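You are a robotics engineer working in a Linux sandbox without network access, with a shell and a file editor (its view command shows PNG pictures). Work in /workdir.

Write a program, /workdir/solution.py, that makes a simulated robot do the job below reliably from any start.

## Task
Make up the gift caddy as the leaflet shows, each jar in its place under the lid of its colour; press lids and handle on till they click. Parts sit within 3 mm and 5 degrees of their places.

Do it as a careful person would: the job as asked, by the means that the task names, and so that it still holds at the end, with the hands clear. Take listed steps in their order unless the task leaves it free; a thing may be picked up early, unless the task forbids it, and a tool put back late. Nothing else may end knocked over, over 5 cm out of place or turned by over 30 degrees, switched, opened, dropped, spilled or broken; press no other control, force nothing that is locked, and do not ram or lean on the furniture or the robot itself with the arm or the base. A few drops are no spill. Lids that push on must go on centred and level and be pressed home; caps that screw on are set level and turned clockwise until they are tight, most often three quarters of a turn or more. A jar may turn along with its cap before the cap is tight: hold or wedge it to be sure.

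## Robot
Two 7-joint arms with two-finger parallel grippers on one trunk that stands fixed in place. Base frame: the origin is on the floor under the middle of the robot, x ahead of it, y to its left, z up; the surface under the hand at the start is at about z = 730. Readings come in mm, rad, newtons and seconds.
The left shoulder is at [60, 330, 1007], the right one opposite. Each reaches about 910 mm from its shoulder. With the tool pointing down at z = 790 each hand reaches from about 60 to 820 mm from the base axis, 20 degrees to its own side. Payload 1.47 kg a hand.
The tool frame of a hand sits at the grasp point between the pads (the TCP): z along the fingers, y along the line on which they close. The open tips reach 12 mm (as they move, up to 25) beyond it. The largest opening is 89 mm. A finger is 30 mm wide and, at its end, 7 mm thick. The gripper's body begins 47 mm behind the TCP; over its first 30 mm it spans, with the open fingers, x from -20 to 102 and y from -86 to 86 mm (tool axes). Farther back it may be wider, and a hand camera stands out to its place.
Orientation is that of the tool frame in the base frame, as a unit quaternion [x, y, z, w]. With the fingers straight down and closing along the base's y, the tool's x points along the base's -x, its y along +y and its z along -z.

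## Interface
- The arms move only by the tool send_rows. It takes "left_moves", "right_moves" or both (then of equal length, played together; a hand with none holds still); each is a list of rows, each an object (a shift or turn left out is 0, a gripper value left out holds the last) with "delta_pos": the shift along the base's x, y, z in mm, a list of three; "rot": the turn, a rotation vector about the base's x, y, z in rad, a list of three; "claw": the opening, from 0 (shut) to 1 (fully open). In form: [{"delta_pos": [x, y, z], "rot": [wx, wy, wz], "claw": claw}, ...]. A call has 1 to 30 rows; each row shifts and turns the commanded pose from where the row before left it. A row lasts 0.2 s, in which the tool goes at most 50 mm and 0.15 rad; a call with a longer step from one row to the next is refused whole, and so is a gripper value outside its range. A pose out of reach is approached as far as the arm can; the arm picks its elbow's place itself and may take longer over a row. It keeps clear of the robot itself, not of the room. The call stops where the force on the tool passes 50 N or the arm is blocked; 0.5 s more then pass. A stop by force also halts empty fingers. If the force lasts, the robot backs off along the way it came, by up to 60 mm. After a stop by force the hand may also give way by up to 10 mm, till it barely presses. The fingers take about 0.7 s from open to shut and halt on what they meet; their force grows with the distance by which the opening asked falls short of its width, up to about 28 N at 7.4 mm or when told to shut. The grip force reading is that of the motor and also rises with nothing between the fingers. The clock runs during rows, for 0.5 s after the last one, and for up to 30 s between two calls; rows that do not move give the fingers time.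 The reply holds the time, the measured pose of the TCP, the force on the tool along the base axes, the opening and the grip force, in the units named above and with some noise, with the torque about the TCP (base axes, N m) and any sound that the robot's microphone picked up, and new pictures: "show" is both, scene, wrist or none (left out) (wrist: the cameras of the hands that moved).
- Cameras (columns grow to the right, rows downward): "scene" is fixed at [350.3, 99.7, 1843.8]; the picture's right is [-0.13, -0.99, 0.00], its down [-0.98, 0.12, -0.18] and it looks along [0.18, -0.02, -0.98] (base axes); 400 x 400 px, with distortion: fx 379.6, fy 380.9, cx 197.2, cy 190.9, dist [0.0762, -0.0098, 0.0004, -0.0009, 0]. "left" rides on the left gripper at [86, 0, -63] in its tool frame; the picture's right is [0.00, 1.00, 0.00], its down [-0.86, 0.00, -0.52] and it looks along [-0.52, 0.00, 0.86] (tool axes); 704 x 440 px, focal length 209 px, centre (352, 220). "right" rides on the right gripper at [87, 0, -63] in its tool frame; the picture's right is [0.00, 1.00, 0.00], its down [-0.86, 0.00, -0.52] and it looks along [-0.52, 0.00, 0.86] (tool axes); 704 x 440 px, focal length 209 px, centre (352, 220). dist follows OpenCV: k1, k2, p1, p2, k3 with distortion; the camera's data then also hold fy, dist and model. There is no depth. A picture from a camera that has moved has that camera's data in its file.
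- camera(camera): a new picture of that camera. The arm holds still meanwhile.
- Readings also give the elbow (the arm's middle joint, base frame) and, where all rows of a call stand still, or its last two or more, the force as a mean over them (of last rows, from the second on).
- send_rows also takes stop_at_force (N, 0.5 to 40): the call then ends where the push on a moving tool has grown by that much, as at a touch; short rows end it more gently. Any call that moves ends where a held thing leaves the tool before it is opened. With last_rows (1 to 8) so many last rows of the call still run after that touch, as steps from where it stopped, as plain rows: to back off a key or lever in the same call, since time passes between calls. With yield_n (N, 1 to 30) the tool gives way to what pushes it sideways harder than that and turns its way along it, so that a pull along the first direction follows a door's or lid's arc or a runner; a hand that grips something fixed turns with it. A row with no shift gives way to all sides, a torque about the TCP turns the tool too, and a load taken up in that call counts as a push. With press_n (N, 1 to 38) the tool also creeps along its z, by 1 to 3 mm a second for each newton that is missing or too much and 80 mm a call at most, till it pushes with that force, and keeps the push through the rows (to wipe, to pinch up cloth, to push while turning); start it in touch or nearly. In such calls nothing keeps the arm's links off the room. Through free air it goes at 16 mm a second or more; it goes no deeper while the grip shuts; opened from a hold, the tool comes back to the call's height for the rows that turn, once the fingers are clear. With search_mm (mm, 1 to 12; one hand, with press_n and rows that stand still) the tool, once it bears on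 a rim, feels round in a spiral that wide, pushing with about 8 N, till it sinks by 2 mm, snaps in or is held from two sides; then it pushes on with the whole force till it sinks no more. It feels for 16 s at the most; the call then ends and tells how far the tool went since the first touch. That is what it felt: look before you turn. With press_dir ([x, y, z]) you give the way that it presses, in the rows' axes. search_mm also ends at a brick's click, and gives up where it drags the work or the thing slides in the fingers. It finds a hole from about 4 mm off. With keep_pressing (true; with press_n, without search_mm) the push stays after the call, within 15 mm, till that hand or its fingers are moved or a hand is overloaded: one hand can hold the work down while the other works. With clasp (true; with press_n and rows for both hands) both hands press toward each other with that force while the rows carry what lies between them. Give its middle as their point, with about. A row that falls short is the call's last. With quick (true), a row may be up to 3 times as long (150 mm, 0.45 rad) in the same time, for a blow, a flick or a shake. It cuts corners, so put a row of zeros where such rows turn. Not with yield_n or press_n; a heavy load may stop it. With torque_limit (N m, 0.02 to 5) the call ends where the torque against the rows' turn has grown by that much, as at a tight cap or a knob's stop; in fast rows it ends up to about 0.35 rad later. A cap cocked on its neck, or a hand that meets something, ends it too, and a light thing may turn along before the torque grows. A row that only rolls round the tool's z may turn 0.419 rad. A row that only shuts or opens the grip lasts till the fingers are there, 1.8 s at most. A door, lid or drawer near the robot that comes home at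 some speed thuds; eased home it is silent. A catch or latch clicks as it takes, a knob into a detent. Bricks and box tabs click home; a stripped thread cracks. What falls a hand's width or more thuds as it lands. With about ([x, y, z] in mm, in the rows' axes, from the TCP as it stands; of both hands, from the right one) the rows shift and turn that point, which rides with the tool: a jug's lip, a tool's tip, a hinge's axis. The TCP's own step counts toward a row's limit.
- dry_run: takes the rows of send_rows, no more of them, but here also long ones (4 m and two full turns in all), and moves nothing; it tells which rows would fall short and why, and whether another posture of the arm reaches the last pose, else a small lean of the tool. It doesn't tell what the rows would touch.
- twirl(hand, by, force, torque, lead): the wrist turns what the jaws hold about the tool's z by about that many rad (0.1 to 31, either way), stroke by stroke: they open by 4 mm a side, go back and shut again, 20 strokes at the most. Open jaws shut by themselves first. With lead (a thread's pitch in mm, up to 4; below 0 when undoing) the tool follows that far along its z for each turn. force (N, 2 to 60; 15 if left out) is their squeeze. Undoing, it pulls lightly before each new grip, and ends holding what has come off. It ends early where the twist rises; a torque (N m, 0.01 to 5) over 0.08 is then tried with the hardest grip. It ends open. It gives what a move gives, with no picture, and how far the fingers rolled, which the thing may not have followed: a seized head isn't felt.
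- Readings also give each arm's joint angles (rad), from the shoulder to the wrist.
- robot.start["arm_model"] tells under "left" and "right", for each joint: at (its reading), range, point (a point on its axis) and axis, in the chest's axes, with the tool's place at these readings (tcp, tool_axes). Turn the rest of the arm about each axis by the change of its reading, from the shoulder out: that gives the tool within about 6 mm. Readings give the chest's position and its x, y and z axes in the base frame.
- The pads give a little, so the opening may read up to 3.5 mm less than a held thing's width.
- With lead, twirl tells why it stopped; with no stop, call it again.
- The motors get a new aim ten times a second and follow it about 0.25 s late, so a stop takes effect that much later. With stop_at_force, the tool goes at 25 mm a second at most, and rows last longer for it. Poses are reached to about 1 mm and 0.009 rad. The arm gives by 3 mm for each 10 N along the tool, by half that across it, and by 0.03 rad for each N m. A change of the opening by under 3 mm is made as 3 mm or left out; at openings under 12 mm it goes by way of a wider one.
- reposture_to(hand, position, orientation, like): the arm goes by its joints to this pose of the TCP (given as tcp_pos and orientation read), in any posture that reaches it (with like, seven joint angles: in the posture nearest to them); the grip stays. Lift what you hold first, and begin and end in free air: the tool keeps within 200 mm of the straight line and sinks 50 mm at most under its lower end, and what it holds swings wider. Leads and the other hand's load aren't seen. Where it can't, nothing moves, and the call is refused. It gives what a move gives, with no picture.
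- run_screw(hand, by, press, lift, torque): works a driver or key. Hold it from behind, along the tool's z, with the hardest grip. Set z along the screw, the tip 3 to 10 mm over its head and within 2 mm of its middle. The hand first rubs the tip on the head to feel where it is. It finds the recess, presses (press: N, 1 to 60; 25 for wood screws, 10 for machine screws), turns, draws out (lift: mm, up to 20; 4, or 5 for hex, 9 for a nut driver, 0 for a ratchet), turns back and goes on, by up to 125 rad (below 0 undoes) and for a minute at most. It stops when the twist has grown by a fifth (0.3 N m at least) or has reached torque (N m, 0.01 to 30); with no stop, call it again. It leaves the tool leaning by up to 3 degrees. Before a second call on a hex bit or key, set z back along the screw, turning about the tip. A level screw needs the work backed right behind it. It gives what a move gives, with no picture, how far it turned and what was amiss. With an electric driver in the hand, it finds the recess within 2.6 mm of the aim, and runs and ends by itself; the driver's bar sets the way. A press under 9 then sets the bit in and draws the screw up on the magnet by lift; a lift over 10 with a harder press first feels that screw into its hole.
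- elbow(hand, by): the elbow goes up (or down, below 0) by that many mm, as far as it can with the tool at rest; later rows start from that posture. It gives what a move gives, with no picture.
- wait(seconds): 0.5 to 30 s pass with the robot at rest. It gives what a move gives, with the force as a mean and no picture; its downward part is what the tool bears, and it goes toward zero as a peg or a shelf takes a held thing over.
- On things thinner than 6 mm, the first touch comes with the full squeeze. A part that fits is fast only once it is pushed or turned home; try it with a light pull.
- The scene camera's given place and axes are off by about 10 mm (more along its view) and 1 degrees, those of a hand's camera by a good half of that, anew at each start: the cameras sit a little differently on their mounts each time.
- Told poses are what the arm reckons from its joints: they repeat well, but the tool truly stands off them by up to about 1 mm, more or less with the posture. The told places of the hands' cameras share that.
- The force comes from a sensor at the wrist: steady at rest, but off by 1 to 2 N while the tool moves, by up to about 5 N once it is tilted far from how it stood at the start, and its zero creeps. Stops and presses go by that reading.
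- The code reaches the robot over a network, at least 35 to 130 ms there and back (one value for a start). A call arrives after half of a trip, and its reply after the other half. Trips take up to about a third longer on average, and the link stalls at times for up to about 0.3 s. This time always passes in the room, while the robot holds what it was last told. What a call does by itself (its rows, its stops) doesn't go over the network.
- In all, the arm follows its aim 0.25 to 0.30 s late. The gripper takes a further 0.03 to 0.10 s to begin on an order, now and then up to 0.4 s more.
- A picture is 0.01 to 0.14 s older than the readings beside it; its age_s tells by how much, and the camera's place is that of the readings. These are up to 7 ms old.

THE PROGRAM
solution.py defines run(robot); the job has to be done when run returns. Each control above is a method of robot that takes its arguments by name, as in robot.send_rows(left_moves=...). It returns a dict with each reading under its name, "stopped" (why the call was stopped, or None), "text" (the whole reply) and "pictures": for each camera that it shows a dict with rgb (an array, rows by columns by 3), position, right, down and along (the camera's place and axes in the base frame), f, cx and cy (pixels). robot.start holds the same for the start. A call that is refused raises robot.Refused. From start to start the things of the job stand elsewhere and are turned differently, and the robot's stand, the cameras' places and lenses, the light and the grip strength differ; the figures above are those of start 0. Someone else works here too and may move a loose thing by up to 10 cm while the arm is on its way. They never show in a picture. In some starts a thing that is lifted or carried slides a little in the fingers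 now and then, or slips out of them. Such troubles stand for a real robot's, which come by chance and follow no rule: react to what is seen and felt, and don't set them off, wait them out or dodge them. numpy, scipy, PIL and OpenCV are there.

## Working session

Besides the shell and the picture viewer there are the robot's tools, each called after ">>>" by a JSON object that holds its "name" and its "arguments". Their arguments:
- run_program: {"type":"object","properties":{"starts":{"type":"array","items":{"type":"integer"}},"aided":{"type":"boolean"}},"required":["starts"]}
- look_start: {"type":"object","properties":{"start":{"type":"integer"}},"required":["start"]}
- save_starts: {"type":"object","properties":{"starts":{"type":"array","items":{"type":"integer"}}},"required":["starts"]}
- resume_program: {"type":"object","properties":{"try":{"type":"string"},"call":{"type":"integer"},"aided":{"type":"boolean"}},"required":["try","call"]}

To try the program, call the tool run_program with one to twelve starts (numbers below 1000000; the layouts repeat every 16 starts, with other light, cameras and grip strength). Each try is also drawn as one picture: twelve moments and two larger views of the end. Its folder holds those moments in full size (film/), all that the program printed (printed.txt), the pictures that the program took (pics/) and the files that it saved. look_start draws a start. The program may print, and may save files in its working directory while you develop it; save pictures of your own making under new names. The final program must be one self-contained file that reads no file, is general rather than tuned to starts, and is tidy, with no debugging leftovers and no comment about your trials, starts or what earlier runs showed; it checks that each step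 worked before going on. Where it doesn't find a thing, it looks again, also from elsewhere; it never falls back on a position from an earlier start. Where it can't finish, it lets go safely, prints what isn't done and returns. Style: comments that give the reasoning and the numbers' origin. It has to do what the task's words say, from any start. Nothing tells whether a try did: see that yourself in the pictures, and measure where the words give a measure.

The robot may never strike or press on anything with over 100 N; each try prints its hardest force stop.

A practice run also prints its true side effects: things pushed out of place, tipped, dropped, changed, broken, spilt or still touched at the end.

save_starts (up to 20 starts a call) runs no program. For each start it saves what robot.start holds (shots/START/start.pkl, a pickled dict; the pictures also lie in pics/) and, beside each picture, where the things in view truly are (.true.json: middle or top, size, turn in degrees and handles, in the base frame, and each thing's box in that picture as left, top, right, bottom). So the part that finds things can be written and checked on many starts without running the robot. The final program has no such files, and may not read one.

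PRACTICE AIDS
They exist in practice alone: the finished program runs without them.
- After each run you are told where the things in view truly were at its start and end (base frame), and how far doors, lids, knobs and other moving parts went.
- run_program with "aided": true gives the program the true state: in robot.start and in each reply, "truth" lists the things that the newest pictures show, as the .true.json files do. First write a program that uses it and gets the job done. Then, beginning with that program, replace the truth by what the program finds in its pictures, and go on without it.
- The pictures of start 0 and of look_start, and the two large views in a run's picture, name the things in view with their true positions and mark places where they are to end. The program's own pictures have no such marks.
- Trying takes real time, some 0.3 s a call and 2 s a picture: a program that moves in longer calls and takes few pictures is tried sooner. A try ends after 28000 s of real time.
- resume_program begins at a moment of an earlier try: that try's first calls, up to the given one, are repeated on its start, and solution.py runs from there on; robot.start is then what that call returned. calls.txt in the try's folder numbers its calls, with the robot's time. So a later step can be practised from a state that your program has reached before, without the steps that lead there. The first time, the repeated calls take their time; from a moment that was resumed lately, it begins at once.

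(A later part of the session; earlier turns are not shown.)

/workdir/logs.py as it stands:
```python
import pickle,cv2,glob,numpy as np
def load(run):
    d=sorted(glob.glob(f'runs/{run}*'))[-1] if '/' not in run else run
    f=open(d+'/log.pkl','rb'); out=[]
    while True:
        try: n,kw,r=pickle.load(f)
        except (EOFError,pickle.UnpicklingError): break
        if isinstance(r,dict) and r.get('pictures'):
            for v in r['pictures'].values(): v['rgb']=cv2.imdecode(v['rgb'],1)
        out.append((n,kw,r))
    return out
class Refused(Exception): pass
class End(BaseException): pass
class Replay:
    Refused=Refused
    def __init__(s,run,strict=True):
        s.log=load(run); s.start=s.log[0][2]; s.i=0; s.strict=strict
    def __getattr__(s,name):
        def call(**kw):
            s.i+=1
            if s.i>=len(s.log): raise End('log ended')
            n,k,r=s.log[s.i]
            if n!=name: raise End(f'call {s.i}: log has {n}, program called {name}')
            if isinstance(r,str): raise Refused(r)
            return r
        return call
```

View /workdir/v/a.png

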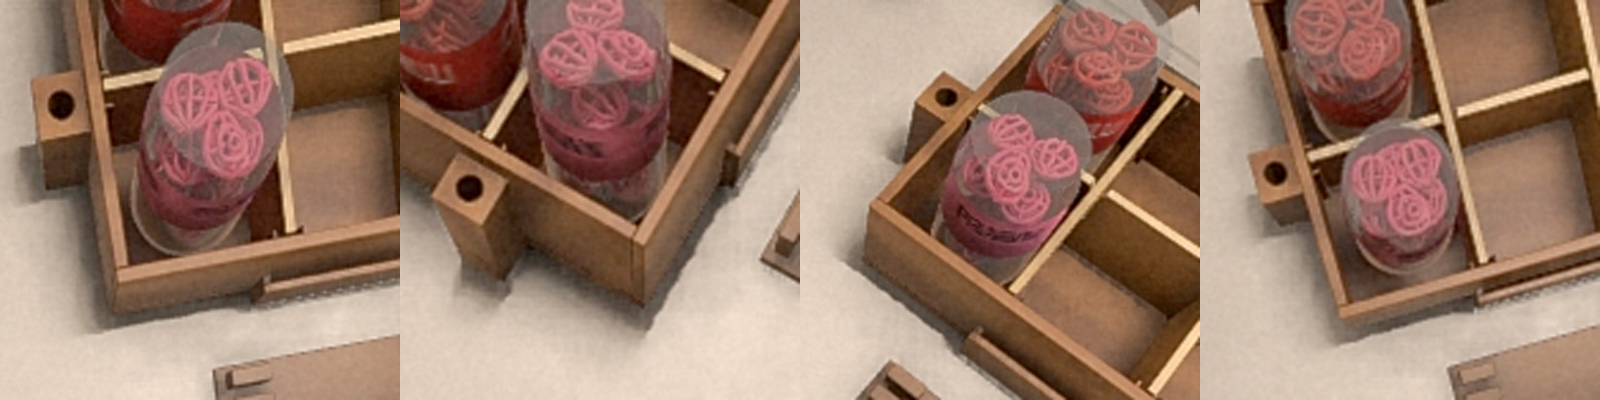

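```bash
cd /workdir && cat t_slips.py; python t_slips.py 2>&1 | tail -40; cat src/35_kit.py | sed -n 1,90p
```

```text
import logs,sys,glob,numpy as np
np.set_printoptions(precision=0,suppress=True)
for d in sorted(sum((glob.glob(f'runs/{p}*') for p in sys.argv[1:]),[])):
    txt=open(d+'/dbg.txt').read()
    if 'left the tool' not in txt: continue
    L=logs.load(d)
    for i,(n,kw,r) in enumerate(L):
        if isinstance(r,dict) and r.get('stopped') and 'left the tool' in r['stopped']:
            s='left' if 'left_moves' in kw or kw.get('hand')=='left' else 'right'
            j=max(k for k in range(i) if L[k][1].get(s+'_moves',[{}])[0].get('claw')==0)
            g=np.array(L[j][2][s+'_tcp_pos']); p=np.array(r[s+'_tcp_pos'])
            nm=[l for l in txt.split('\n') if l.startswith(f'{i:3d}') and 'slipped' in l]
            nm=nm[0].split('the ')[1].split(' slipped')[0] if nm else '?'
            nxt=next(x[2] for x in L[i:] if isinstance(x[2],dict) and x[2].get('truth'))['truth'] if L[0][2].get('truth') else []
            k=nm.split()[-1].replace('jar','cracker')
            c=[(t['centre'],t['yaw']) for t in nxt if k in t['name'] and (k not in('lid','cracker') or nm.split()[0] in t['name']) and np.linalg.norm(np.array(t['centre'])[:2]-p[:2])<120]
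            print(d[5:],i,nm,'grip',g,'moved',p-g,'dt',round(r['t']-L[j][2]['t'],1),'call dt',round(r['t']-L[i-1][2]['t'],1),r['stopped'][:18],r.get('heard'),r[s+'_opening'],c)


# ---------------------------------------------------------------- the kit
# Each thing's frame has its origin in the middle of its underside, z up. Flat parts and the handle
# run along their x. The caddy's x points away from its card pocket. Sizes are measured on the parts.

TABLE = 730.0
STAND_FLOOR = 4.0       # dividers, card and handle wait in stands, this far above the table


def plate(length, thick, height, notches=(), from_top=True, printed=()):
    """A flat part on edge; each notch is 5 mm wide and reaches half way through its height."""
    a, b = length / 2, thick / 2
    ends = [-a] + [x + side * 2.5 for x in notches for side in (-1, 1)] + [a]
    cut, whole = (height, 0) if from_top else (0, height)
    edges = [line((x, -b, z), (x, b, z), spacing=1) for x in (-a, a) for z in (0, height)]
    for y in (-b, b):
        edges += [line((-a, y, cut), (-a, y, whole), (a, y, whole), (a, y, cut))]
        edges += [line((x0, y, cut), (x1, y, cut)) for x0, x1 in zip(ends[::2], ends[1::2])]
        edges += [line((x, y, cut), (x, y, height / 2)) for x in ends[1:-1]]
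    return Shape([box((-a, a), (-b, b), (0, height))], edges + list(printed))


def block(x, y, z):
    """A box with all its edges."""
    posts = [line((i, j, z[0]), (i, j, z[1])) for i in x for j in y]
    return Shape([box(x, y, z)], posts + [rectangle(x, y, level) for level in z])


LONG_DIVIDER = plate(210, 4, 40, (-36, 36))
SHORT_DIVIDER = plate(138, 4, 40, (0,), from_top=False)
RACK = Shape([box((-65, 65), (-55, 55), (-STAND_FLOOR, 0))]
             + [box((s * 40, s * 62), (-52, 52), (0, 14)) for s in (1, -1)], [rectangle((-65, 65), (-55, 55), -2)])
RACK_SLOTS = (LONG_DIVIDER, pose((0, 40, 0))), (SHORT_DIVIDER, pose()), (SHORT_DIVIDER, pose((0, -40, 0)))
CARD = plate(70, 3, 68)                         # printed on its -y face
CARD_STAND = block((-30, 30), (-12, 12), (-STAND_FLOOR, 14.5))

FLOOR, RIM = 6.0, 46.0                          # heights of the caddy's floor and of its walls
SOCKET_Y, SOCKET_TOP = 123.0, 40.0
POCKET_FLOOR, POCKET_TOP = 4.0, 20.0
CADDY = Shape(
    [box((-76, 76), (-112, 112), (0, FLOOR))]
    + [box((s * 70, s * 76), (-112, 112), (0, RIM)) for s in (1, -1)]
    + [box((-76, 76), (s * 106, s * 112), (0, RIM)) for s in (1, -1)]
    + [box((-11, 11), (s * 112, s * 134), (0, SOCKET_TOP)) for s in (1, -1)]
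    + [box((-84, -81), (-40, 40), (0, POCKET_TOP))],
    [rectangle((-76, 76), (-112, 112), RIM), rectangle((-70, 70), (-106, 106), RIM),
     rectangle((-76, 76), (-112, 112), 0, spacing=6)]
    + [line((x, y, 0), (x, y, RIM)) for x in (-76, 76) for y in (-112, 112)]
    + [line((-11, s * 112, SOCKET_TOP), (-11, s * 134, SOCKET_TOP), (11, s * 134, SOCKET_TOP),
            (11, s * 112, SOCKET_TOP)) for s in (1, -1)]
    + [circle(5.8, SOCKET_TOP, y=s * SOCKET_Y) for s in (1, -1)])

JAR_RADIUS, JAR_HEIGHT = 27.2, 70.0
BAND = (31.0, 56.5)                             # the coloured label round the clear jar
LYING_JAR = Shape([cylinder(JAR_RADIUS, 0, 58), cylinder(24.3, 58, JAR_HEIGHT)],
                  [circle(JAR_RADIUS, z) for z in BAND] + [rod(JAR_RADIUS, (0, 0, BAND[0]), (0, 0, BAND[1]))],
                  [cylinder(JAR_RADIUS, BAND[0], BAND[1] - 0.5)])
# Its clear rim shows only from above.
JAR = Shape(LYING_JAR.solids, [LYING_JAR.edges, circle(24.3, JAR_HEIGHT, spacing=2)], LYING_JAR.opaque)

# A lid is 58 by 14 mm; its edges are rounded, so its outline lies a little inside that.
LID_HEIGHT = 14.0
LID = Shape([cylinder(28.2, 0, 13)], [circle(28.8, 12.8, spacing=2), circle(28.3, 0)])

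BAR = 135.5                                     # height of the handle's grip


def bow(bend=34.5, wire=4.8):
    """The handle's two bent rods, each from a foot up and over to the grip."""
    arc = [(SOCKET_Y - bend + bend * np.cos(a), 0, BAR - bend + bend * np.sin(a)) for a in np.linspace(0, np.pi / 2, 5)]
    half = np.array([(SOCKET_Y, 0, 0), *arc, (43, 0, BAR)])
    sides = half, half * (-1, 1, 1)
    solids = [tube(wire, a, b) for side in sides for a, b in zip(side, side[1:])]
    edges = [rod(wire, *side) for side in sides] + [circle(wire, 0, x=side[0, 0], spacing=1.5) for side in sides]
    return Shape(solids, edges)


HANDLE = bow() + block((-43, 43), (-7.7, 7.7), (BAR - 7.7, BAR + 7.7))
HANDLE_STAND = Shape(
    [box((-140, 140), (-15, 15), (-STAND_FLOOR, 0))] + [tube(12, (x, 0, 0), (x, 0, 35.5)) for x in (-123, 123)],
    [rectangle((-140, 140), (-15, 15), -2)] + [circle(11.8, 35.5, x=x) for x in (-123, 123)])

# The leaflet's board stands in its frame's x-z plane and leans back with it.
LEAFLET = Shape([box((-213, 213), (-3, 8), (0, 480))], [line((-210, 0, 300), (-210, 0, 4), (210, 0, 4), (210, 0, 300))])
```

```bash
cd /workdir && cat src/70_arm.py; cat src/50_vision.py
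```

```text
# ---------------------------------------------------------------- one arm

class Trouble(Exception):
    """A step did not work out."""


class Impasse(Trouble):
    """A step can't be done, so that trying it again is of no use."""


class Arm:
    """Moves one arm and keeps its latest readings. Every move starts from the measured pose, so
    what a stop or a sagging load did to the commanded pose never adds up."""

    FARTHEST, NEAREST = 637.0, 215.0     # shoulder to wrist, with some bend left in the elbow

    def __init__(self, robot, side):
        self.robot, self.side, self.sign = robot, side, 1 if side == "left" else -1
        self.linkage = Linkage(robot.start, side)
        self.rest = pose((350, self.sign * 320, 980), tool_axes(0, 10))
        self.rest_joints = next(self.linkage.postures(self.rest))
        self.load, self.clicked, self.white = None, False, None
        self.read(robot.start)
        self.idle_force = self.force
        told = robot.start["pictures"][side]
        axes = Rotation.from_matrix(np.c_[told["right"], told["down"], told["along"]]).as_matrix()
        self.mount = inverse(self.pose) @ pose(told["position"], axes)

    def read(self, reply):
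        own = {key[len(self.side) + 1:]: value for key, value in reply.items() if key.startswith(self.side + "_")}
        self.pose = pose(own["tcp_pos"], Rotation.from_quat(own["orientation"]).as_matrix())
        self.force, self.joints = np.array(own["force"]), np.array(own["joint angles"])
        self.opening, self.stopped = own["opening"], reply["stopped"]
        self.clicked |= "snap" in (reply.get("heard") or "")

    def send(self, rows, **options):
        for first in range(0, len(rows), 30):
            reply = self.robot.send_rows(**{self.side + "_moves": rows[first:first + 30]}, **options)
            self.read(reply)
            if self.stopped:
                break
        return reply

    def move(self, *goals, step=35.0, guard=None):
        """Goes straight from pose to pose, `step` mm a row; with a guard (N) only until it feels
        that much. Tells whether it went the whole way."""
        if all(steps_between(self.pose, goal, 2.5) == 1 for goal in goals) and not guard:
            return True
        rows = []
        for A, B in zip((self.pose, *goals), goals):
            count = steps_between(A, B, step)
            rows += [dict(delta_pos=list((B - A)[:3, 3] / count), rot=list(turn_between(A, B) / count))] * count
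        self.send(rows, **({"stop_at_force": guard} if guard else {}))
        return not self.stopped

    def swing(self, goal, joints):
        """Goes by the joints, which also puts the elbow in its place. Tells whether it got there."""
        try:
            self.read(self.robot.reposture_to(hand=self.side, position=list(goal[:3, 3]), like=list(joints),
                                              orientation=list(Rotation.from_matrix(goal[:3, :3]).as_quat())))
        except self.robot.Refused:
            return False
        return not self.stopped

    def grip(self, opening):
        if abs(opening - self.opening) > 1.5:
            self.send([dict(claw=min(1.0, opening / WIDE_OPEN))])

    def press(self, most, deepest):
        """Pushes straight down until it hears a click (True), or feels `most` N or has sunk by
        `deepest` mm (False), and eases off again.

        The arm gives about 1 mm for each newton, mostly at its shoulder. So the push is made as a
        turn about the shoulder, and what still pulls sideways is taken out from step to step;
        otherwise the hand would drag the work along."""
        anchor, lever = self.pose, self.pose[:3, 3] - self.linkage.shoulder
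        turn = 3.5 * np.cross(UP, lever) / (lever[:2] @ lever[:2])
        total = np.r_[-(self.force - self.idle_force)[2] * UP, 0, 0, 0]
        while not self.clicked and total[2] > -2 * most - deepest:
            push, off = self.force - self.idle_force, (anchor - self.pose)[:3, 3]
            if push[2] > most or off[2] > deepest:
                break
            shift = np.cross(turn, lever) + (0.7 * off + 0.12 * push) * (1, 1, 0)
            self.send([dict(delta_pos=list(shift), rot=list(turn))])
            total += np.r_[shift, turn]
            dbg("   press", self.force - self.idle_force, (self.pose - anchor)[:3, 3], self.clicked)
            if self.stopped:
                return self.clicked     # a stop eases off by itself
        # The hand stays as deep as it has sunk, or it would lift the work.
        total[2] += max(0, (anchor - self.pose)[2, 3] - 1)
        self.send([dict(delta_pos=list(-total[:3] / 4), rot=list(-total[3:] / 4))] * 4)
        return self.clicked

    def wipe(self, shift):
        """Goes along at 20 mm a second, pressing down with 5 N."""
        count = int(np.linalg.norm(shift) / 4)
        rows = [dict(delta_pos=[0, 0, 0])] * 4 + [dict(delta_pos=list(shift / count))] * count
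        self.send(rows, press_n=5, press_dir=[0, 0, -1], yield_n=15)

    def picture(self):
        # A picture is up to 0.14 s older than its readings, so the hand first comes to rest.
        reply = self.send([dict(delta_pos=[0, 0, 0])] * 2, show="wrist")
        self.idle_force = self.force
        return reply["pictures"][self.side]

    def view(self, picture, tool, hidden_by=()):
        own = [solid.placed(tool) for solid in fingers(self.opening) + HAND_BODY[:1]]
        return View(picture, tool @ self.mount, own + list(hidden_by), self.white)

    def reaches(self, T, spare=0):
        return self.NEAREST + spare < self.linkage.stretch(T) < self.FARTHEST - spare

    def bearing(self, place):
        """The direction (degrees) from the shoulder to a place."""
        out = place - self.linkage.shoulder
        return np.degrees(np.arctan2(out[1], out[0]))

    def bends(self, joints):
        """The arm's course from shoulder to hand as rows of point and radius, as the cameras see
        it. The housings of elbow and wrist stand out along their axes, to the arm's own side."""
        T, points, axes = self.linkage.forward(joints)
        elbow, wrist, out = points[3], points[5], self.sign * axes
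        forearm = out[4] * np.sign(out[4] @ (wrist - elbow))
        return np.array([(*points[1], 62), (*elbow, 60), (*(elbow + 78 * out[3]), 66),
                         (*(wrist - 275 * forearm + 65 * out[3]), 48), (*(wrist - 250 * forearm), 48),
                         (*(wrist - 165 * forearm), 42), (*(wrist + 62 * out[5]), 42), (*wrist, 44),
                         (*carry(T, -self.linkage.wrist_back * UP), 44), (*carry(T, -170 * UP), 44)])

    def links(self, joints):
        """The arm as a string of balls, no more than 35 mm apart."""
        bends = self.bends(joints)
        return np.vstack([np.linspace(a, b, int(np.linalg.norm(b - a) / 35) + 2) for a, b in zip(bends, bends[1:])])

    def hand(self, T=None):
        return [solid.placed(self.pose if T is None else T) for solid in fingers(self.opening) + HAND_BODY + [HAND_CAMERA]]

    def solids(self, at_rest=False):
        T, joints = (self.rest, self.rest_joints) if at_rest else (self.pose, self.joints)
        bends = self.bends(joints)
        return self.hand(T) + [tube(a[3] + 10, a[:3], b[:3]) for a, b in zip(bends, bends[1:])]

    def skin(self, slide=0):
        """The hand with what it holds, in the tool frame; the load also as if it had slid down."""
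        held = [carry(inverse(self.pose) @ raised(self.load.pose, -by), self.load.kind.shape.skin)
                for by in {0, slide} if self.load]
        return np.vstack([hand_skin(round(self.opening))] + held)


# ---------------------------------------------------------------- pictures and edge fitting

def lookup(image, pixels):
    """Bilinear values of an image at an array of (column, row) places."""
    flat = pixels.reshape(-1, 2).astype(np.float32)
    # remap takes a table with fewer than 32767 rows and columns.
    table = np.resize(flat, (len(flat) // 512 + 1, 512, 2))
    values = cv2.remap(image, table, None, cv2.INTER_LINEAR, borderMode=cv2.BORDER_REPLICATE)
    return values.reshape(-1, *image.shape[2:])[:len(flat)].reshape(*pixels.shape[:-1], *image.shape[2:])


def tint(colours):
    """Colours as complex numbers: the angle is the hue, the size the saturation."""
    return colours @ np.exp(2j * np.pi / 3 * np.arange(3)) / (colours.max(axis=-1) + 1e-6)


class View:
    """A hand camera's picture, the camera's pose, the parts of the hand that stand in the picture,
    and the colour that the bare table has for this camera."""

    def __init__(self, picture, camera, blind=(), white=None):
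        self.rgb, self.camera, self.blind, self.white = picture["rgb"], camera, list(blind), white
        self.focal = picture["f"]
        # The told centre counts from the picture's corner, array indices from the first pixel's middle.
        self.centre = np.array([picture["cx"], picture["cy"]]) - 0.5
        self.smooth = cv2.GaussianBlur(self.rgb.astype(np.float32), (0, 0), 0.6)

    @property
    def eye(self):
        return self.camera[:3, 3]

    def project(self, points):
        local = (points - self.eye) @ self.camera[:3, :3]
        return self.centre + self.focal * local[..., :2] / np.maximum(local[..., 2:], 1e-3)

    def tints(self, points):
        return tint(lookup(self.smooth, self.project(points)) / self.white)

    def rays(self, pixels):
        """Unit rays through pixels, in the camera's own axes."""
        return unit(np.c_[(pixels - self.centre) / self.focal, np.ones(len(pixels))])

    def shows(self, points, others=()):
        pixels = self.project(points)
        seen = ((pixels > 3) & (pixels < np.array(self.rgb.shape[1::-1]) - 4)).all(axis=1)
        for solids, grow in ((self.blind, 1.5), (others, -0.4)):
            for solid in solids:
                seen[seen] = ~solid.hides(self.eye, points[seen], grow)
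        return seen

    def depths(self, solids):
        """How far each pixel sees until it meets one of the solids; 2 m at the most."""
        rows, columns = self.rgb.shape[:2]
        ends = carry(self.camera, 2000 * self.rays(np.mgrid[2:rows:4, 2:columns:4][::-1].reshape(2, -1).T))
        depths = 2000 * np.min([solid.entry(self.eye, ends, 1.5) for solid in solids], axis=0).astype(np.float32)
        return cv2.resize(cv2.erode(depths.reshape(rows // 4, -1), None), (columns, rows), interpolation=cv2.INTER_NEAREST)

    def clear(self):
        """1 at each pixel that the hand leaves free; 0 at the others and round the border."""
        return np.pad(self.depths(self.blind)[1:-1, 1:-1] == 2000, 1).astype(np.float32)

    def outline(self, edges, T):
        """Where the rows of an edge table lie for this view (base frame), and their directions."""
        points, ways, radii = carry(T, edges[:, :3]), edges[:, 3:6] @ T[:3, :3].T, edges[:, 6:]
        across = np.cross(ways, points - self.eye)
        sight = 1 - (radii / np.linalg.norm(across, axis=1, keepdims=True)) ** 2
        # A rod that is seen end-on has no outline along it; such rows get no direction.
        return points + radii * unit(across) / np.sqrt(np.maximum(sight, 0.1)), ways * (sight > 0.1)


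def nudge(freedom, amounts):
    """A small change of pose along the named freedoms (mm, degrees)."""
    change = dict.fromkeys(("x", "y", "z", "roll", "pitch", "yaw"), 0.0)
    change.update(zip(freedom, amounts))
    values = np.array(list(change.values()))
    return pose(values[:3], Rotation.from_rotvec(np.radians(values[3:])).as_matrix())


PROFILE_STEP = 0.5      # pixels
FAINT_EDGE = 0.035      # change of colour per pixel, as a share of the brightness, that counts half


def edge_profiles(shape, T, views, freedom, others, width):
    """For each visible edge point: how strong an edge the picture shows at each offset across
    it, and how many pixels it moves that way per unit of each freedom."""
    offsets = np.arange(-width, width + 0.1, PROFILE_STEP)
    solids = [solid.placed(T) for solid in shape.opaque] + list(others)
    strengths, slopes = [np.zeros((0, len(offsets) - 2))], [np.zeros((0, len(freedom)))]
    for view in views:
        points, ways = view.outline(shape.edges, T)
        along = view.project(points + ways) - view.project(points)
        # An edge seen nearly end-on covers too few pixels to count.
        seen = view.shows(points, solids) & (np.linalg.norm(along, axis=1) > 0.2)
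        if not seen.any():
            continue
        pixels, along = view.project(points[seen]), unit(along[seen])
        normals = along[:, ::-1] * (1, -1)
        across = pixels[:, None] + offsets[:, None] * normals[:, None]
        colours = sum(lookup(view.smooth, across + step * along[:, None]) for step in (-1, 0, 1)) / 3
        change = np.linalg.norm(colours[:, 2:] - colours[:, :-2], axis=2) / (2 * PROFILE_STEP)
        strengths.append(change / (np.linalg.norm(colours, axis=2).mean(axis=1, keepdims=True) + 60))
        moved = [view.project(view.outline(shape.edges[seen], T @ nudge(freedom, step))[0])
                 for step in 0.1 * np.eye(len(freedom))]
        slopes.append(np.array([((m - pixels) * normals).sum(axis=1) / 0.1 for m in moved]).T)
    return np.vstack(strengths), np.vstack(slopes)


def best_on_grid(strengths, slopes, spans):
    """The change of pose, each freedom within its span, that lays the most points on edges."""
    pace = np.sqrt((slopes ** 2).mean(axis=0)) + 1e-6
    # Steps of about 0.8 pixels, but no more than some 10000 trials in all.
    most = int(10000 ** (1 / len(spans))) // 2
    counts = np.clip(np.ceil(spans * pace / 0.8), 1, most).astype(int)
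    trials = np.array(list(itertools.product(*[np.linspace(-s, s, 2 * n + 1) for s, n in zip(spans, counts)])))
    thin = slice(None, None, len(slopes) // 500 + 1)
    scores = strengths[thin] / (strengths[thin] + FAINT_EDGE)
    columns = np.rint(trials @ slopes[thin].T / PROFILE_STEP).astype(int) + scores.shape[1] // 2
    total = scores[np.arange(len(scores)), np.clip(columns, 0, scores.shape[1] - 1)].mean(axis=1)
    # Of two equally good poses take the one nearer the guess.
    return trials[np.argmax(total - 0.01 * ((trials / spans) ** 2).sum(axis=1))]


def nearest_peaks(strengths):
    """Offset (pixels) and trust (0 to 1) of the edge that lies nearest the middle of each profile."""
    left, mid, right = strengths[:, :-2], strengths[:, 1:-1], strengths[:, 2:]
    offsets = (np.arange(mid.shape[1]) - mid.shape[1] // 2) * PROFILE_STEP
    trust = (mid >= left) * (mid > right) * mid ** 2 / (mid ** 2 + FAINT_EDGE ** 2)
    pick = np.arange(len(mid)), np.argmax(trust / (1 + offsets ** 2), axis=1)
    summit = (right - left) / (2 * (2 * mid - left - right) + 1e-9) * PROFILE_STEP
    return np.where(trust[pick] > 0, offsets[pick[1]] + summit[pick], 0), trust[pick]


def fit(shape, T, views, spans, others=()):
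    """Lays a shape's edges on the pictures' edges. spans tells, by freedom in the shape's own
    frame, how far the pose may be off. Gives the pose and its support: the share of the edges
    in view that the pictures bear out, 0 if too little is in view."""
    freedom, spans = list(spans), np.array(list(spans.values()), float)
    strengths, slopes = edge_profiles(shape, T, views, freedom, others, 2)
    if len(slopes) < 12:
        return T, 0.0
    width = min(40, int(np.percentile(np.abs(slopes) @ spans, 90)) + 2)
    amounts = best_on_grid(*edge_profiles(shape, T, views, freedom, others, width), spans)
    for tolerance in (1.0, 0.7, 0.5, 0.5):
        strengths, slopes = edge_profiles(shape, T @ nudge(freedom, amounts), views, freedom, others, 3)
        if len(slopes) < 12:
            return T, 0.0
        offsets, trust = nearest_peaks(strengths)
        weights = trust / (1 + (offsets / tolerance) ** 2) ** 2
        # A freedom that the pictures hardly show stays near the guess.
        hold = 4 / spans ** 2
        normal = slopes.T @ (slopes * weights[:, None]) + np.diag(hold)
        amounts = amounts + np.linalg.solve(normal, slopes.T @ (weights * offsets) - hold * amounts)
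    return T @ nudge(freedom, amounts), float(np.mean(trust * (np.abs(offsets) < 0.8)))
```

```bash
cd /workdir && python t_slips.py 01 020 021 022 023 024 2>&1 | tail -40 | cut -c1-220
```

```text
Traceback (most recent call last):
  File "/workdir/t_slips.py", line 4, in <module>
    txt=open(d+'/dbg.txt').read()
        ~~~~^^^^^^^^^^^^^^
FileNotFoundError: [Errno 2] No such file or directory: 'runs/010_start0/dbg.txt'
```

```bash
cd /workdir && python t_slips.py 014 015 016 017 018 019 020 021 022 023 024 2>&1 | tail -40 | cut -c1-220; ls runs | cut -d_ -f1 | uniq -c | tr '\n' ' '
```

```text
016_start6 82 second short divider grip [510. 108. 782.] moved [23. -7. 65.] dt 3.0 call dt 1.6 stopped in row 5 ( None 0.0 [([510.0, 83.0, 754.0], -90.0)]
018_start22 297 orange lid grip [484. -88. 756.] moved [117. 101.  67.] dt 2.3 call dt 2.3 stopped in row 7 ( None 0.0 []
018_start25 40 long divider grip [590. 181. 779.] moved [53. -1. 48.] dt 3.1 call dt 1.6 stopped in row 4 ( None 0.0 [([591.0, 179.0, 754.0], -90.0), ([550.0, 180.0, 754.0], -90.0)]
018_start27 187 red lid grip [ 556. -156.  758.] moved [14. 35. 77.] dt 1.9 call dt 1.9 stopped in row 5 ( None 0.0 [([566.0, -156.0, 737.0], -103.0)]
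018_start28 80 second short divider grip [510. 108. 781.] moved [23. -7. 46.] dt 2.8 call dt 1.4 stopped in row 4 ( None 0.0 [([479.0, 79.0, 734.0], -90.0)]
019_start25 112 red jar grip [396. 262. 798.] moved [154.  -6.  59.] dt 2.2 call dt 2.2 stopped in row 7 ( None 0.0 []
020_start17 118 yellow jar grip [728. 438. 799.] moved [ -0.   0. 103.] dt 1.9 call dt 1.9 stopped in row 5 ( None 0.0 [([691.0, 377.0, 757.0], 146.0)]
020_start25 156 blue jar grip [520. 363. 794.] moved [ 24. -23. 101.] dt 2.0 call dt 2.0 stopped in row 6 ( None 0.0 [([528.0, 370.0, 765.0], -4.0)]
020_start28 60 first short divider grip [550. 105. 779.] moved [50.  6. 90.] dt 3.4 call dt 2.1 stopped in row 8 ( None 0.0 [([510.0, 80.0, 754.0], -90.0), ([596.0, 87.0, 748.0], -75.0)]
020_start30 63 first short divider grip [549. 105. 778.] moved [14.  4. 90.] dt 2.9 call dt 1.6 stopped in row 5 ( None 0.0 [([508.0, 80.0, 754.0], -90.0), ([533.0, 79.0, 748.0], -90.0)]
022_start17 180 blue jar grip [623. 369. 796.] moved [  31. -109.  130.] dt 2.7 call dt 2.7 stopped in row 9 ( thud 0.0 [([570.0, 263.0, 759.0], -163.0)]
022_start28 113 yellow jar grip [448. 313. 798.] moved [ 41. -29. 100.] dt 1.8 call dt 1.8 stopped in row 6 ( None 0.0 [([506.0, 361.0, 757.0], 116.0)]
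022_start28 394 handle grip [ 621. -288.  879.] moved [  5.  13. 115.] dt 3.1 call dt 1.9 stopped in row 5 ( None 0.0 []
023_start33 119 ? grip [719. 382. 827.] moved [-7.  8. 17.] dt 1.2 call dt 1.2 stopped (left hand None 0.0 []
023_start35 104 ? grip [880. 328. 800.] moved [ 0. -0. 93.] dt 1.8 call dt 1.8 stopped in row 4 ( None 0.0 []
024_start19 102 red jar grip [880. 329. 798.] moved [-130. -148.  104.] dt 3.2 call dt 3.2 stopped in row 11  None 0.0 []
024_start22 177 yellow jar grip [439. 422. 799.] moved [ 194. -211.   82.] dt 3.1 call dt 3.1 stopped in row 12  None 0.0 [([627.0, 201.0, 757.0], 67.0)]
024_start27 127 yellow jar grip [422. 244. 797.] moved [105. -41.  54.] dt 2.0 call dt 2.0 stopped in row 6 ( None 0.0 [([449.0, 177.0, 757.0], 4.0)]
024_start27 167 green jar grip [780. 513. 799.] moved [ -4. -34. 130.] dt 2.6 call dt 2.6 stopped in row 7 ( thud 0.0 [([720.0, 440.0, 757.0], -25.0)]
      1 002       1 003       1 004       1 005       1 006       1 007       1 008       1 009       3 010      12 011       1 012       3 013       1 014       1 015       8 016      12 017      12 018       6 019       6 020       4 021       8 022       5 023       5 024       4 025 
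```

```bash
cd /workdir && cat > tmp/truthtrack.py <<'E'
import sys; sys.path.insert(0,'.')
import logs,glob
d=sorted(glob.glob(f'runs/{sys.argv[1]}*'))[-1]; L=logs.load(d); last=None
for i,(n,kw,r) in enumerate(L):
    if isinstance(r,dict):
        for t in r.get('truth') or []:
            if sys.argv[2] in t['name']:
                s=(t['centre'],t['yaw'],t.get('tilt'))
                if s!=last: print(i,round(r['t']),*s); last=s
E
python tmp/truthtrack.py 025_start16 'yellow cracker'; python tmp/truthtrack.py 025_start16 'green cracker'; sed -n 117,123p runs/025_start16/dbg.txt; cat src/60_search.py; ls runs/025_start16/film
```

```text
0 0 [538.0, 293.0, 765.0] -156.0 0
132 280 [409.0, 17.0, 764.0] 21.0 109
133 281 [314.0, 85.0, 757.0] -45.0 90
134 283 [243.0, 155.0, 757.0] 135.0 90
135 284 [246.0, 153.0, 757.0] 135.0 90
0 0 [659.0, 391.0, 765.0] 43.0 0
148 317 [659.0, 391.0, 765.0] 44.0 0
149 320 [729.0, 360.0, 767.0] -69.0 107
150 321 [702.0, 316.0, 757.0] -32.0 90
164 358 [701.0, 316.0, 757.0] -32.0 90
165 359 [702.0, 315.0, 772.0] -32.0 90
166 360 [702.0, 316.0, 796.0] -32.0 90
167 366 [541.0, 39.0, 935.0] -51.0 1
168 369 [480.0, 0.0, 936.0] -51.0 1
169 373 [481.0, 0.0, 936.0] -81.0 1
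170 376 [540.0, 39.0, 936.0] -81.0 1
171 380 [481.0, 90.0, 936.0] -21.0 1
172 384 [480.0, 90.0, 937.0] -81.0 1
173 389 [540.0, 40.0, 936.0] -21.0 1
174 391 [480.0, 0.0, 936.0] -21.0 1
175 397 [480.0, -1.0, 936.0] -111.0 1
176 400 [540.0, 40.0, 936.0] -111.0 1
177 406 [480.0, 91.0, 935.0] 9.0 1
178 412 [480.0, 90.0, 936.0] -111.0 0
182 426 [480.0, 90.0, 846.0] -111.0 0
183 431 [480.0, 90.0, 782.0] -111.0 0
184 432 [479.0, 92.0, 767.0] -94.0 6
162   354   fit green jar: 0.74 [-0.1 -0.1  0. ] [-0.   0.  -0.2]  ERR [-1.  -1.3  0.4]
164   358   gripped 53.6 [ 0.6  0.  -0.4] [-0.1 -0.3  0. ]
165   359 TROUBLE the green jar can't be brought to its place
181   418   fit green jar: 0.72 [-0.1  0.4  0.2] [ 0.4 -0.   0. ]  ERR [-0.5  0.6 -0.8]
181   418 TROUBLE no hand can take the green jar to its place
181   418 RESULT FAIL green jar no hand can take the green jar to its place
183   431   lowered [  0.5   0.1  15.7] [ 0.1 -0.3  0.2] True


# ---------------------------------------------------------------- searching the table

class Plan:
    """A part of the table as if seen from straight above. Each view is laid onto a level plane;
    only the edges that truly lie at that plane's height fall on each other in all of them."""

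    CELL = 2.0

    def __init__(self, views, low, high):
        self.views, self.corner = views, np.array(low, float)
        self.size = tuple(int(n) for n in (np.array(high) - low) / self.CELL)
        self.places = np.dstack(np.meshgrid(*[np.arange(n) for n in self.size])) * self.CELL + self.corner
        self.edges = functools.cache(self.edges)

    def laid(self, view, z):
        """The view's colours on the plane, and how sharply it sees each cell (0: not at all)."""
        lens = np.array([[view.focal, 0, view.centre[0]], [0, view.focal, view.centre[1]], [0, 0, 1]])
        cells = np.array([[self.CELL, 0, self.corner[0]], [0, self.CELL, self.corner[1]], [0, 0, z], [0, 0, 1]])
        warp = lens @ inverse(view.camera)[:3] @ cells
        colours, clear = (cv2.warpPerspective(image, warp, self.size, flags=cv2.INTER_LINEAR | cv2.WARP_INVERSE_MAP)
                          for image in (view.smooth, view.clear))
        height, aside = view.eye[2] - z, self.places - view.eye[:2]
        ahead = aside @ view.camera[:2, 2] > height * view.camera[2, 2]
        # The solid angle under which the camera sees a cell, scaled to 1 for 300 mm straight below.
        angle = 300 ** 2 * max(height, 0) / ((aside ** 2).sum(axis=2) + height ** 2) ** 1.5
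        return colours, (clear * ahead * angle).astype(np.float32)

    def edges(self, z):
        """For each cell a complex number: its size tells how clear an edge lies there at this
        height, its angle is twice the edge's direction, so that dark and light sides count alike."""
        total, weights = 0, 0.05
        for view in self.views:
            colours, weight = self.laid(view, z)
            dx, dy = (cv2.Sobel(colours, -1, *order, scale=1 / 8) for order in ((1, 0), (0, 1)))
            doubled = ((dy - 1j * dx) ** 2).sum(axis=2)
            strength = np.sqrt(np.abs(doubled)) / (np.linalg.norm(colours, axis=2) + 60)
            total = total + weight * doubled / (np.abs(doubled) + 1e-6) * strength / (strength + FAINT_EDGE)
            weights = weights + weight
        return total / weights

    def places_for(self, shape, base, levels, yaws, count):
        """The likeliest poses of a shape that stands at height base, judged by its level edges at
        the given heights above that; each height counts alike."""
        rows = [shape.edges[(np.abs(shape.edges[:, 2] - level) < 1) & (np.abs(shape.edges[:, 5]) < 0.7)] for level in levels]
        padded = [fft.next_fast_len(n + 80) for n in self.size[::-1]]
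        fields = [fft.fft2(self.edges(base + level), padded) for level in levels]
        scores = []
        for yaw in yaws:
            spectrum = 0
            for field, edges in zip(fields, rows):
                ways = (edges[:, 3] + 1j * edges[:, 4]) * np.exp(1j * np.radians(yaw))
                points = (edges[:, 0] + 1j * edges[:, 1]) * np.exp(1j * np.radians(yaw)) + 1j * ways * edges[:, 6]
                stencil = np.zeros(padded, np.complex64)
                cells = [np.rint(part / self.CELL).astype(int) for part in (points.imag, points.real)]
                np.add.at(stencil, tuple(cells), ways ** 2 / len(edges) / len(levels))
                spectrum = spectrum + field * np.conj(fft.fft2(stencil))
            scores.append(fft.ifft2(spectrum).real[:self.size[1], :self.size[0]].astype(np.float32))
        best, turn = np.max(scores, axis=0), np.argmax(scores, axis=0)
        peaks = np.argwhere((best == cv2.dilate(best, np.ones((13, 13)))) & (best > 0.03))
        peaks = sorted(map(tuple, peaks), key=lambda cell: -best[cell])[:count]
        return [standing(*self.places[cell], base, yaws[turn[cell]]) for cell in peaks]
00_0s.png
01_32s.png
02_95s.png
03_139s.png
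04_220s.png
05_311s.png
06_486s.png
07_672s.png
08_848s.png
09_991s.png
10_1219s.png
11_1303s.png
```

View /workdir/start0/pics/000_scene.png

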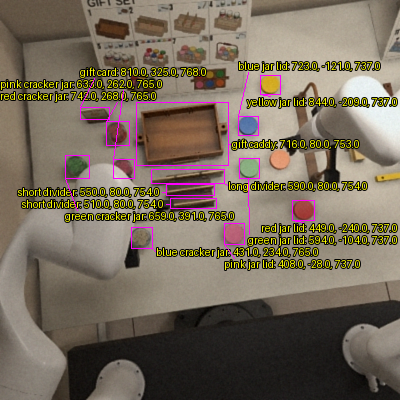

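```bash
cd /workdir && cat dev_log.py build.py logs.py ed.py; cat mc.py
```

```text
# ---- DEV ONLY: log every call
import pickle as _pk, time as _tm
_S = dict(t=0, truth=[], n=0, f=None)
def dbg(*a, truth=None, loud=False):
    s = ' '.join(str(x) for x in a)
    if truth and _S['truth']:
        thing, T = truth; key = thing.name.split()[-1].replace('jar', 'cracker')
        c = [t for t in _S['truth'] if key in t['name'] and (thing.colour in (None, 'pale') or key == 'handle' or thing.colour in t['name'])]
        h = dict(caddy=23, divider=20, cracker=35, lid=7, card=34, handle=72)[key]
        mid = carry(T, (-4 * (key == 'caddy'), 0, h))
        if c:
            t = min(c, key=lambda t: np.linalg.norm(mid - t['centre'])); s += f"  ERR {mid - t['centre']}"
    if _S['f'] is None: _S['f'] = open('dbg.txt', 'w')
    print(f"{_S['n']:3d} {_S['t']:5.0f} {s}", file=_S['f'], flush=True)
    if s.startswith('cpu'): print(f"{_S['n']} t{_S['t']:.0f} {s[:150]}")
class _Logged:
    def __init__(s, robot):
        s._r = robot; s.Refused = robot.Refused; s.start = robot.start; s._f = open('log.pkl', 'wb'); s._put('start', {}, robot.start)
    def _put(s, name, kw, r):
        if isinstance(r, dict) and r.get('pictures'):
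            r = dict(r, pictures={k: dict(v, rgb=cv2.imencode('.png', v['rgb'])[1]) for k, v in r['pictures'].items()})
        _pk.dump((name, kw, r), s._f); s._f.flush()
    def __getattr__(s, name):
        f = getattr(s._r, name)
        def call(**kw):
            _S['n'] += 1
            try: r = f(**kw)
            except s.Refused as e:
                s._put(name, kw, 'REFUSED ' + str(e)); dbg('   REFUSED', name, str(e)[:200], loud=True); raise
            s._put(name, kw, r); _S['t'] = r.get('t', _S['t'])
            if r.get('pictures') and r.get('truth'): _S['truth'] = r['truth']
            if r.get('stopped') and 'changed by' not in r['stopped']: dbg('   [stop]', r['stopped'][:150], loud=True)
            if r.get('heard'): dbg('   [heard]', r['heard'], loud=r['heard'] != 'snap')
            return r
        return call
RESUME = None
def _state(job):
    own = {id(x): i for i, x in enumerate(job.arms + [job.caddy] + job.parts)}
    return dict(n=_S['n'], mounts=[a.mount for a in job.arms], idle=[a.idle_force for a in job.arms], white=[a.white for a in job.arms],
                things=[(own.get(id(t.parent)), t.local) for t in [job.caddy] + job.parts],
                fixtures=[(s.T, s.half, s.is_round) for s in job.fixtures + job.ground[1:]], room=(job.ground[0].corner, job.ground[0].room.clip(0, 60).round().astype(np.uint8)),
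                start={k: v for k, v in job.arms[0].robot.start.items() if k in ('arm_model', 'chest position', 'chest axes')})
def _restore(job, st):
    own = job.arms + [job.caddy] + job.parts
    for a, m, f in zip(job.arms, st['mounts'], st['idle']): a.mount, a.idle_force = m, f
    for a, w in zip(job.arms, st.get('white', ())): a.white = w
    for t, (p, l) in zip(own[2:], st['things']): t.parent, t.local = None if p is None else own[p], l
    S = [Solid(*x) for x in st['fixtures']]; c = Clutter.__new__(Clutter); c.corner, c.room = st['room'][0], np.where(st['room'][1] == 60, 80, st['room'][1]).astype(np.float32)
    job.fixtures, job.ground = S[:-2], [c, S[-1]]; job.add_wall(S[-2])
_look = Table.look
def _tagged(job, arm):
    v = _look(job, arm); v.n, v.side = _S['n'], arm.side; return v
Table.look = _tagged
def _record(job, thing, views, spans, frame, T):
    plain = lambda S: [(s.T, s.half, s.is_round) for s in S]
    with open(_S.get('fits', 'fits.pkl'), 'ab') as f:
        _pk.dump(dict(name=thing.name, T=T, frame=frame, spans=spans, held=thing.parent in job.arms, placed=thing.parent is job.caddy, others=plain(job.solids(thing)),
                      views=[(v.n, v.side, v.camera, plain(v.blind)) for v in views if hasattr(v, 'n')], truth=_S['truth']), f)
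_fitted = Table.fitted
def _recorded(job, thing, views, spans, frame=None, guess=None, kind=None):
    if guess is None: _record(job, thing, views, spans, frame, thing.pose)
    return _fitted(job, thing, views, spans, frame, guess, kind)
Table.fitted = _recorded
_persist = Job.persist
def _saving(job, step, *how):
    if step == job.install:
        part = how[0]
        if RESUME and part.parent is job.caddy: return
        if 'fits' not in _S: _pk.dump(_state(job), open(f'state_{job.parts.index(part):02d}.pkl', 'wb'))
    return _persist(job, step, *how)
Job.persist = _saving
_run = run
def run(robot):
    np.set_printoptions(precision=1, suppress=True, linewidth=170, sign=' ')
    t = _tm.process_time()
    robot = _Logged(robot)
    if RESUME:
        import base64, zlib
        st = _pk.loads(zlib.decompress(base64.b64decode(RESUME))); _S['n'] = st['n']
        robot.start = dict(robot.start, **st['start'])
        robot.start['pictures'] = {h: dict(position=[0, 0, 0], right=X, down=Y, along=UP) for h in ('left', 'right')}
        Job.survey = lambda job: _restore(job, st)
    job = Job(robot); job.run()
    if _S['truth']:
        r = robot.camera(camera='scene'); _pk.dump(r.get('truth'), open('end_truth.pkl', 'wb'))
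    dbg('cpu', round(_tm.process_time() - t), loud=True)
"""build.py [dev] [resume=RUN:PART] [extra.py ...] | final"""
import glob,sys,base64,zlib,pickle,ast
s=''.join(open(f).read() for f in sorted(glob.glob('src/*.py')))
open('lib.py','w').write(s+open('dev_log.py').read())
args=sys.argv[1:]
if 'final' in args:
    lines=s.split('\n'); kill=set()
    for node in ast.walk(ast.parse(s)):
        if isinstance(node,ast.Expr) and isinstance(node.value,ast.Call) and getattr(node.value.func,'id','')=='dbg':
            kill|=set(range(node.lineno-1,node.end_lineno))
    s='\n'.join(l for i,l in enumerate(lines) if i not in kill); assert 'dbg' not in s; compile(s,'s','exec')
    open('solution.py','w').write(s)
elif args:
    s+=open('dev_log.py').read()
    for a in args:
        if a.startswith('resume='):
            run,k=a[7:].split(':'); d=sorted(glob.glob(f'runs/{run}*'))[-1]; b=open(f'{d}/state_{int(k):02d}.pkl','rb').read()
            s+=f"RESUME = {base64.b64encode(zlib.compress(b))!r}\n"; print(d,'call',pickle.loads(b)['n'])
        elif a.endswith('.py'): s+=open(a).read()
    open('solution.py','w').write(s)
import pickle,cv2,glob,numpy as np
def load(run):
    d=sorted(glob.glob(f'runs/{run}*'))[-1] if '/' not in run else run
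    f=open(d+'/log.pkl','rb'); out=[]
    while True:
        try: n,kw,r=pickle.load(f)
        except (EOFError,pickle.UnpicklingError): break
        if isinstance(r,dict) and r.get('pictures'):
            for v in r['pictures'].values(): v['rgb']=cv2.imdecode(v['rgb'],1)
        out.append((n,kw,r))
    return out
class Refused(Exception): pass
class End(BaseException): pass
class Replay:
    Refused=Refused
    def __init__(s,run,strict=True):
        s.log=load(run); s.start=s.log[0][2]; s.i=0; s.strict=strict
    def __getattr__(s,name):
        def call(**kw):
            s.i+=1
            if s.i>=len(s.log): raise End('log ended')
            n,k,r=s.log[s.i]
            if n!=name: raise End(f'call {s.i}: log has {n}, program called {name}')
            if isinstance(r,str): raise Refused(r)
            return r
        return call
def sub(f,a,b,n=1):
    import glob
    f=glob.glob(f'src/{f}*')[0]; s=open(f).read()
    assert s.count(a)>=1,('missing',f,a[:60]); assert n!=1 or s.count(a)==1,('many',f,a[:60])
    open(f,'w').write(s.replace(a,b))
"""mc.py KIND FROM TO [-v] [-f]: mock recovery for random landings (KIND jar|lid|flip|div|handle)"""
from dv import *
import time,sys,os,signal
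V_='-v' in sys.argv
lib.dbg=lambda *a,**k: print('     ',*a) if V_ else None
STATES=sorted(glob.glob('runs/02[24]*/state_*.pkl')+glob.glob('runs/01[89]*/state_*.pkl'))
def load(f):
    st=pickle.load(open(f,'rb')); r=R(); r.start=dict(FIRST,**st['start'])
    J=Job(r); lib._restore(J,st); rest(J); return J
if not os.path.exists('tmp/first.pkl'):
    s=logs.load('runs/022_start30')[0][2]; s['pictures']={h: dict(position=[0,0,0],right=X,down=Y,along=UP) for h in('left','right')}; pickle.dump(s,open('tmp/first.pkl','wb'))
FIRST=pickle.load(open('tmp/first.pkl','rb'))
def rest(J):
    for a in J.arms: a.pose,a.joints,a.opening,a.load=a.rest,a.rest_joints,88.8,None
def landing(kind,seed):
    rng=np.random.default_rng(seed); parts=dict(jar=range(3,9),lid=range(9,15),flip=range(9,15),div=range(3),handle=[16])[kind]
    k=rng.choice(parts); F=[f for f in STATES if f.endswith(f'_{k:02d}.pkl') and 'room' in pickle.load(open(f,'rb'))]; f=F[rng.integers(len(F))]
    J=load(f); th=J.parts[k]; th.origin=th.pose; S=J.solids(th)+J.ground[:1]
    way=(J.seat_of(th)-th.pose)[:3,3]*(1,1,0); K=th.kind if kind=='lid' else th.kind.fallen
    base=pose() if kind=='lid' else K.shape.resting(K.lies)
    while True:
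        p=th.pose[:3,3]+unit(way)*rng.uniform(0,min(200,np.linalg.norm(way)))*(0.3 if kind=='handle' else 1)+rng.normal(size=3)*25
        T=standing(p[0],p[1],TABLE,rng.uniform(-180,180) if kind!='handle' else yaw_of(th.pose)+rng.normal()*10)@base
        if clearance(carry(T,K.shape.skin),S)>0 and p[0]>330: break
    a=rng.uniform(0,6.3); d=unit(np.cross(T[:3,2],UP))*rng.choice((1,-1)) if kind=='jar' else np.array([np.cos(a),np.sin(a),0])
    for _ in range(int(rng.uniform(0,dict(jar=120,lid=80,flip=120).get(kind,20))/2)):
        N=shifted(T,2*d)
        if clearance(carry(N,K.shape.skin),S)<=0 or N[0,3]<330: break
        T=N
    th.kind=K; th.put(T); return J,th,f
def mock(J,out):
    def take(thing,ch):
        arm=ch.arm; giver=J.other(arm); kind=thing.upright_kind if giver.load else thing.kind
        T=thing.pose@ch.turn@ch.grasp; out.append(('over' if giver.load else 'take')+f':{thing.name.split()[0][:3]}{arm.side[0]}{180-tilt_of(T):.0f}')
        rest(J); arm.pose=T; arm.joints=straight(arm,ch.joints,backed(T,RISE),T)[-1]; arm.opening=kind.width; arm.load=thing
        thing.parent,thing.local,thing.kind=arm,inverse(ch.grasp),kind
    def set_down(arm,goal,kind):
        th=arm.load; th.kind=kind; th.put(goal); rest(J)
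    def travel(arm,way):
        if not way: raise Trouble('no way')
        arm.joints=straight(arm,way.joints,*way.down)[-1]; arm.pose=way.down[-1]
    def put(arm,p): p.put(J.seat_of(p),J.caddy); rest(J)
    J.take,J.set_down,J.travel=take,set_down,travel; J.put_flat=J.put_jar=J.put_lid=J.put_handle=put
    def find_again(th): rest(J); out.append('PUSH'); th.lost=False
    J.find_again=find_again; J.retire=lambda a:None
    for a in J.arms:
        a.wipe=lambda s:None; a.grip=lambda o,a=a: setattr(a,'opening',o)
        a.move=lambda *g,a=a,**k: setattr(a,"pose",g[-1]) or True
    J.look=lambda a:None; J.watch=lambda *a:[]; J.refit=lambda *a:True
def late(*a): raise Trouble('timeout')
if __name__=='__main__':
  kind=sys.argv[1]; A=[a for a in sys.argv[2:] if a[0]!='-']
  seeds=range(int(A[0]),int(A[1])) if '-f' not in sys.argv else map(int,A)
  signal.signal(signal.SIGALRM,late)
  for seed in seeds:
    J,th,f=landing(kind,seed); out=[]; mock(J,out); t=time.time(); m=carry(th.pose,th.kind.shape.skin[:,:3].mean(0))
    signal.alarm(240)
    try: J.install(th); res='ok'
    except Trouble as e: res='FAIL '+str(e)[:20]
    signal.alarm(0)
    print(kind,seed,m[:2].round().astype(int),res,*out,f'{time.time()-t:.0f}s',flush=True)
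```

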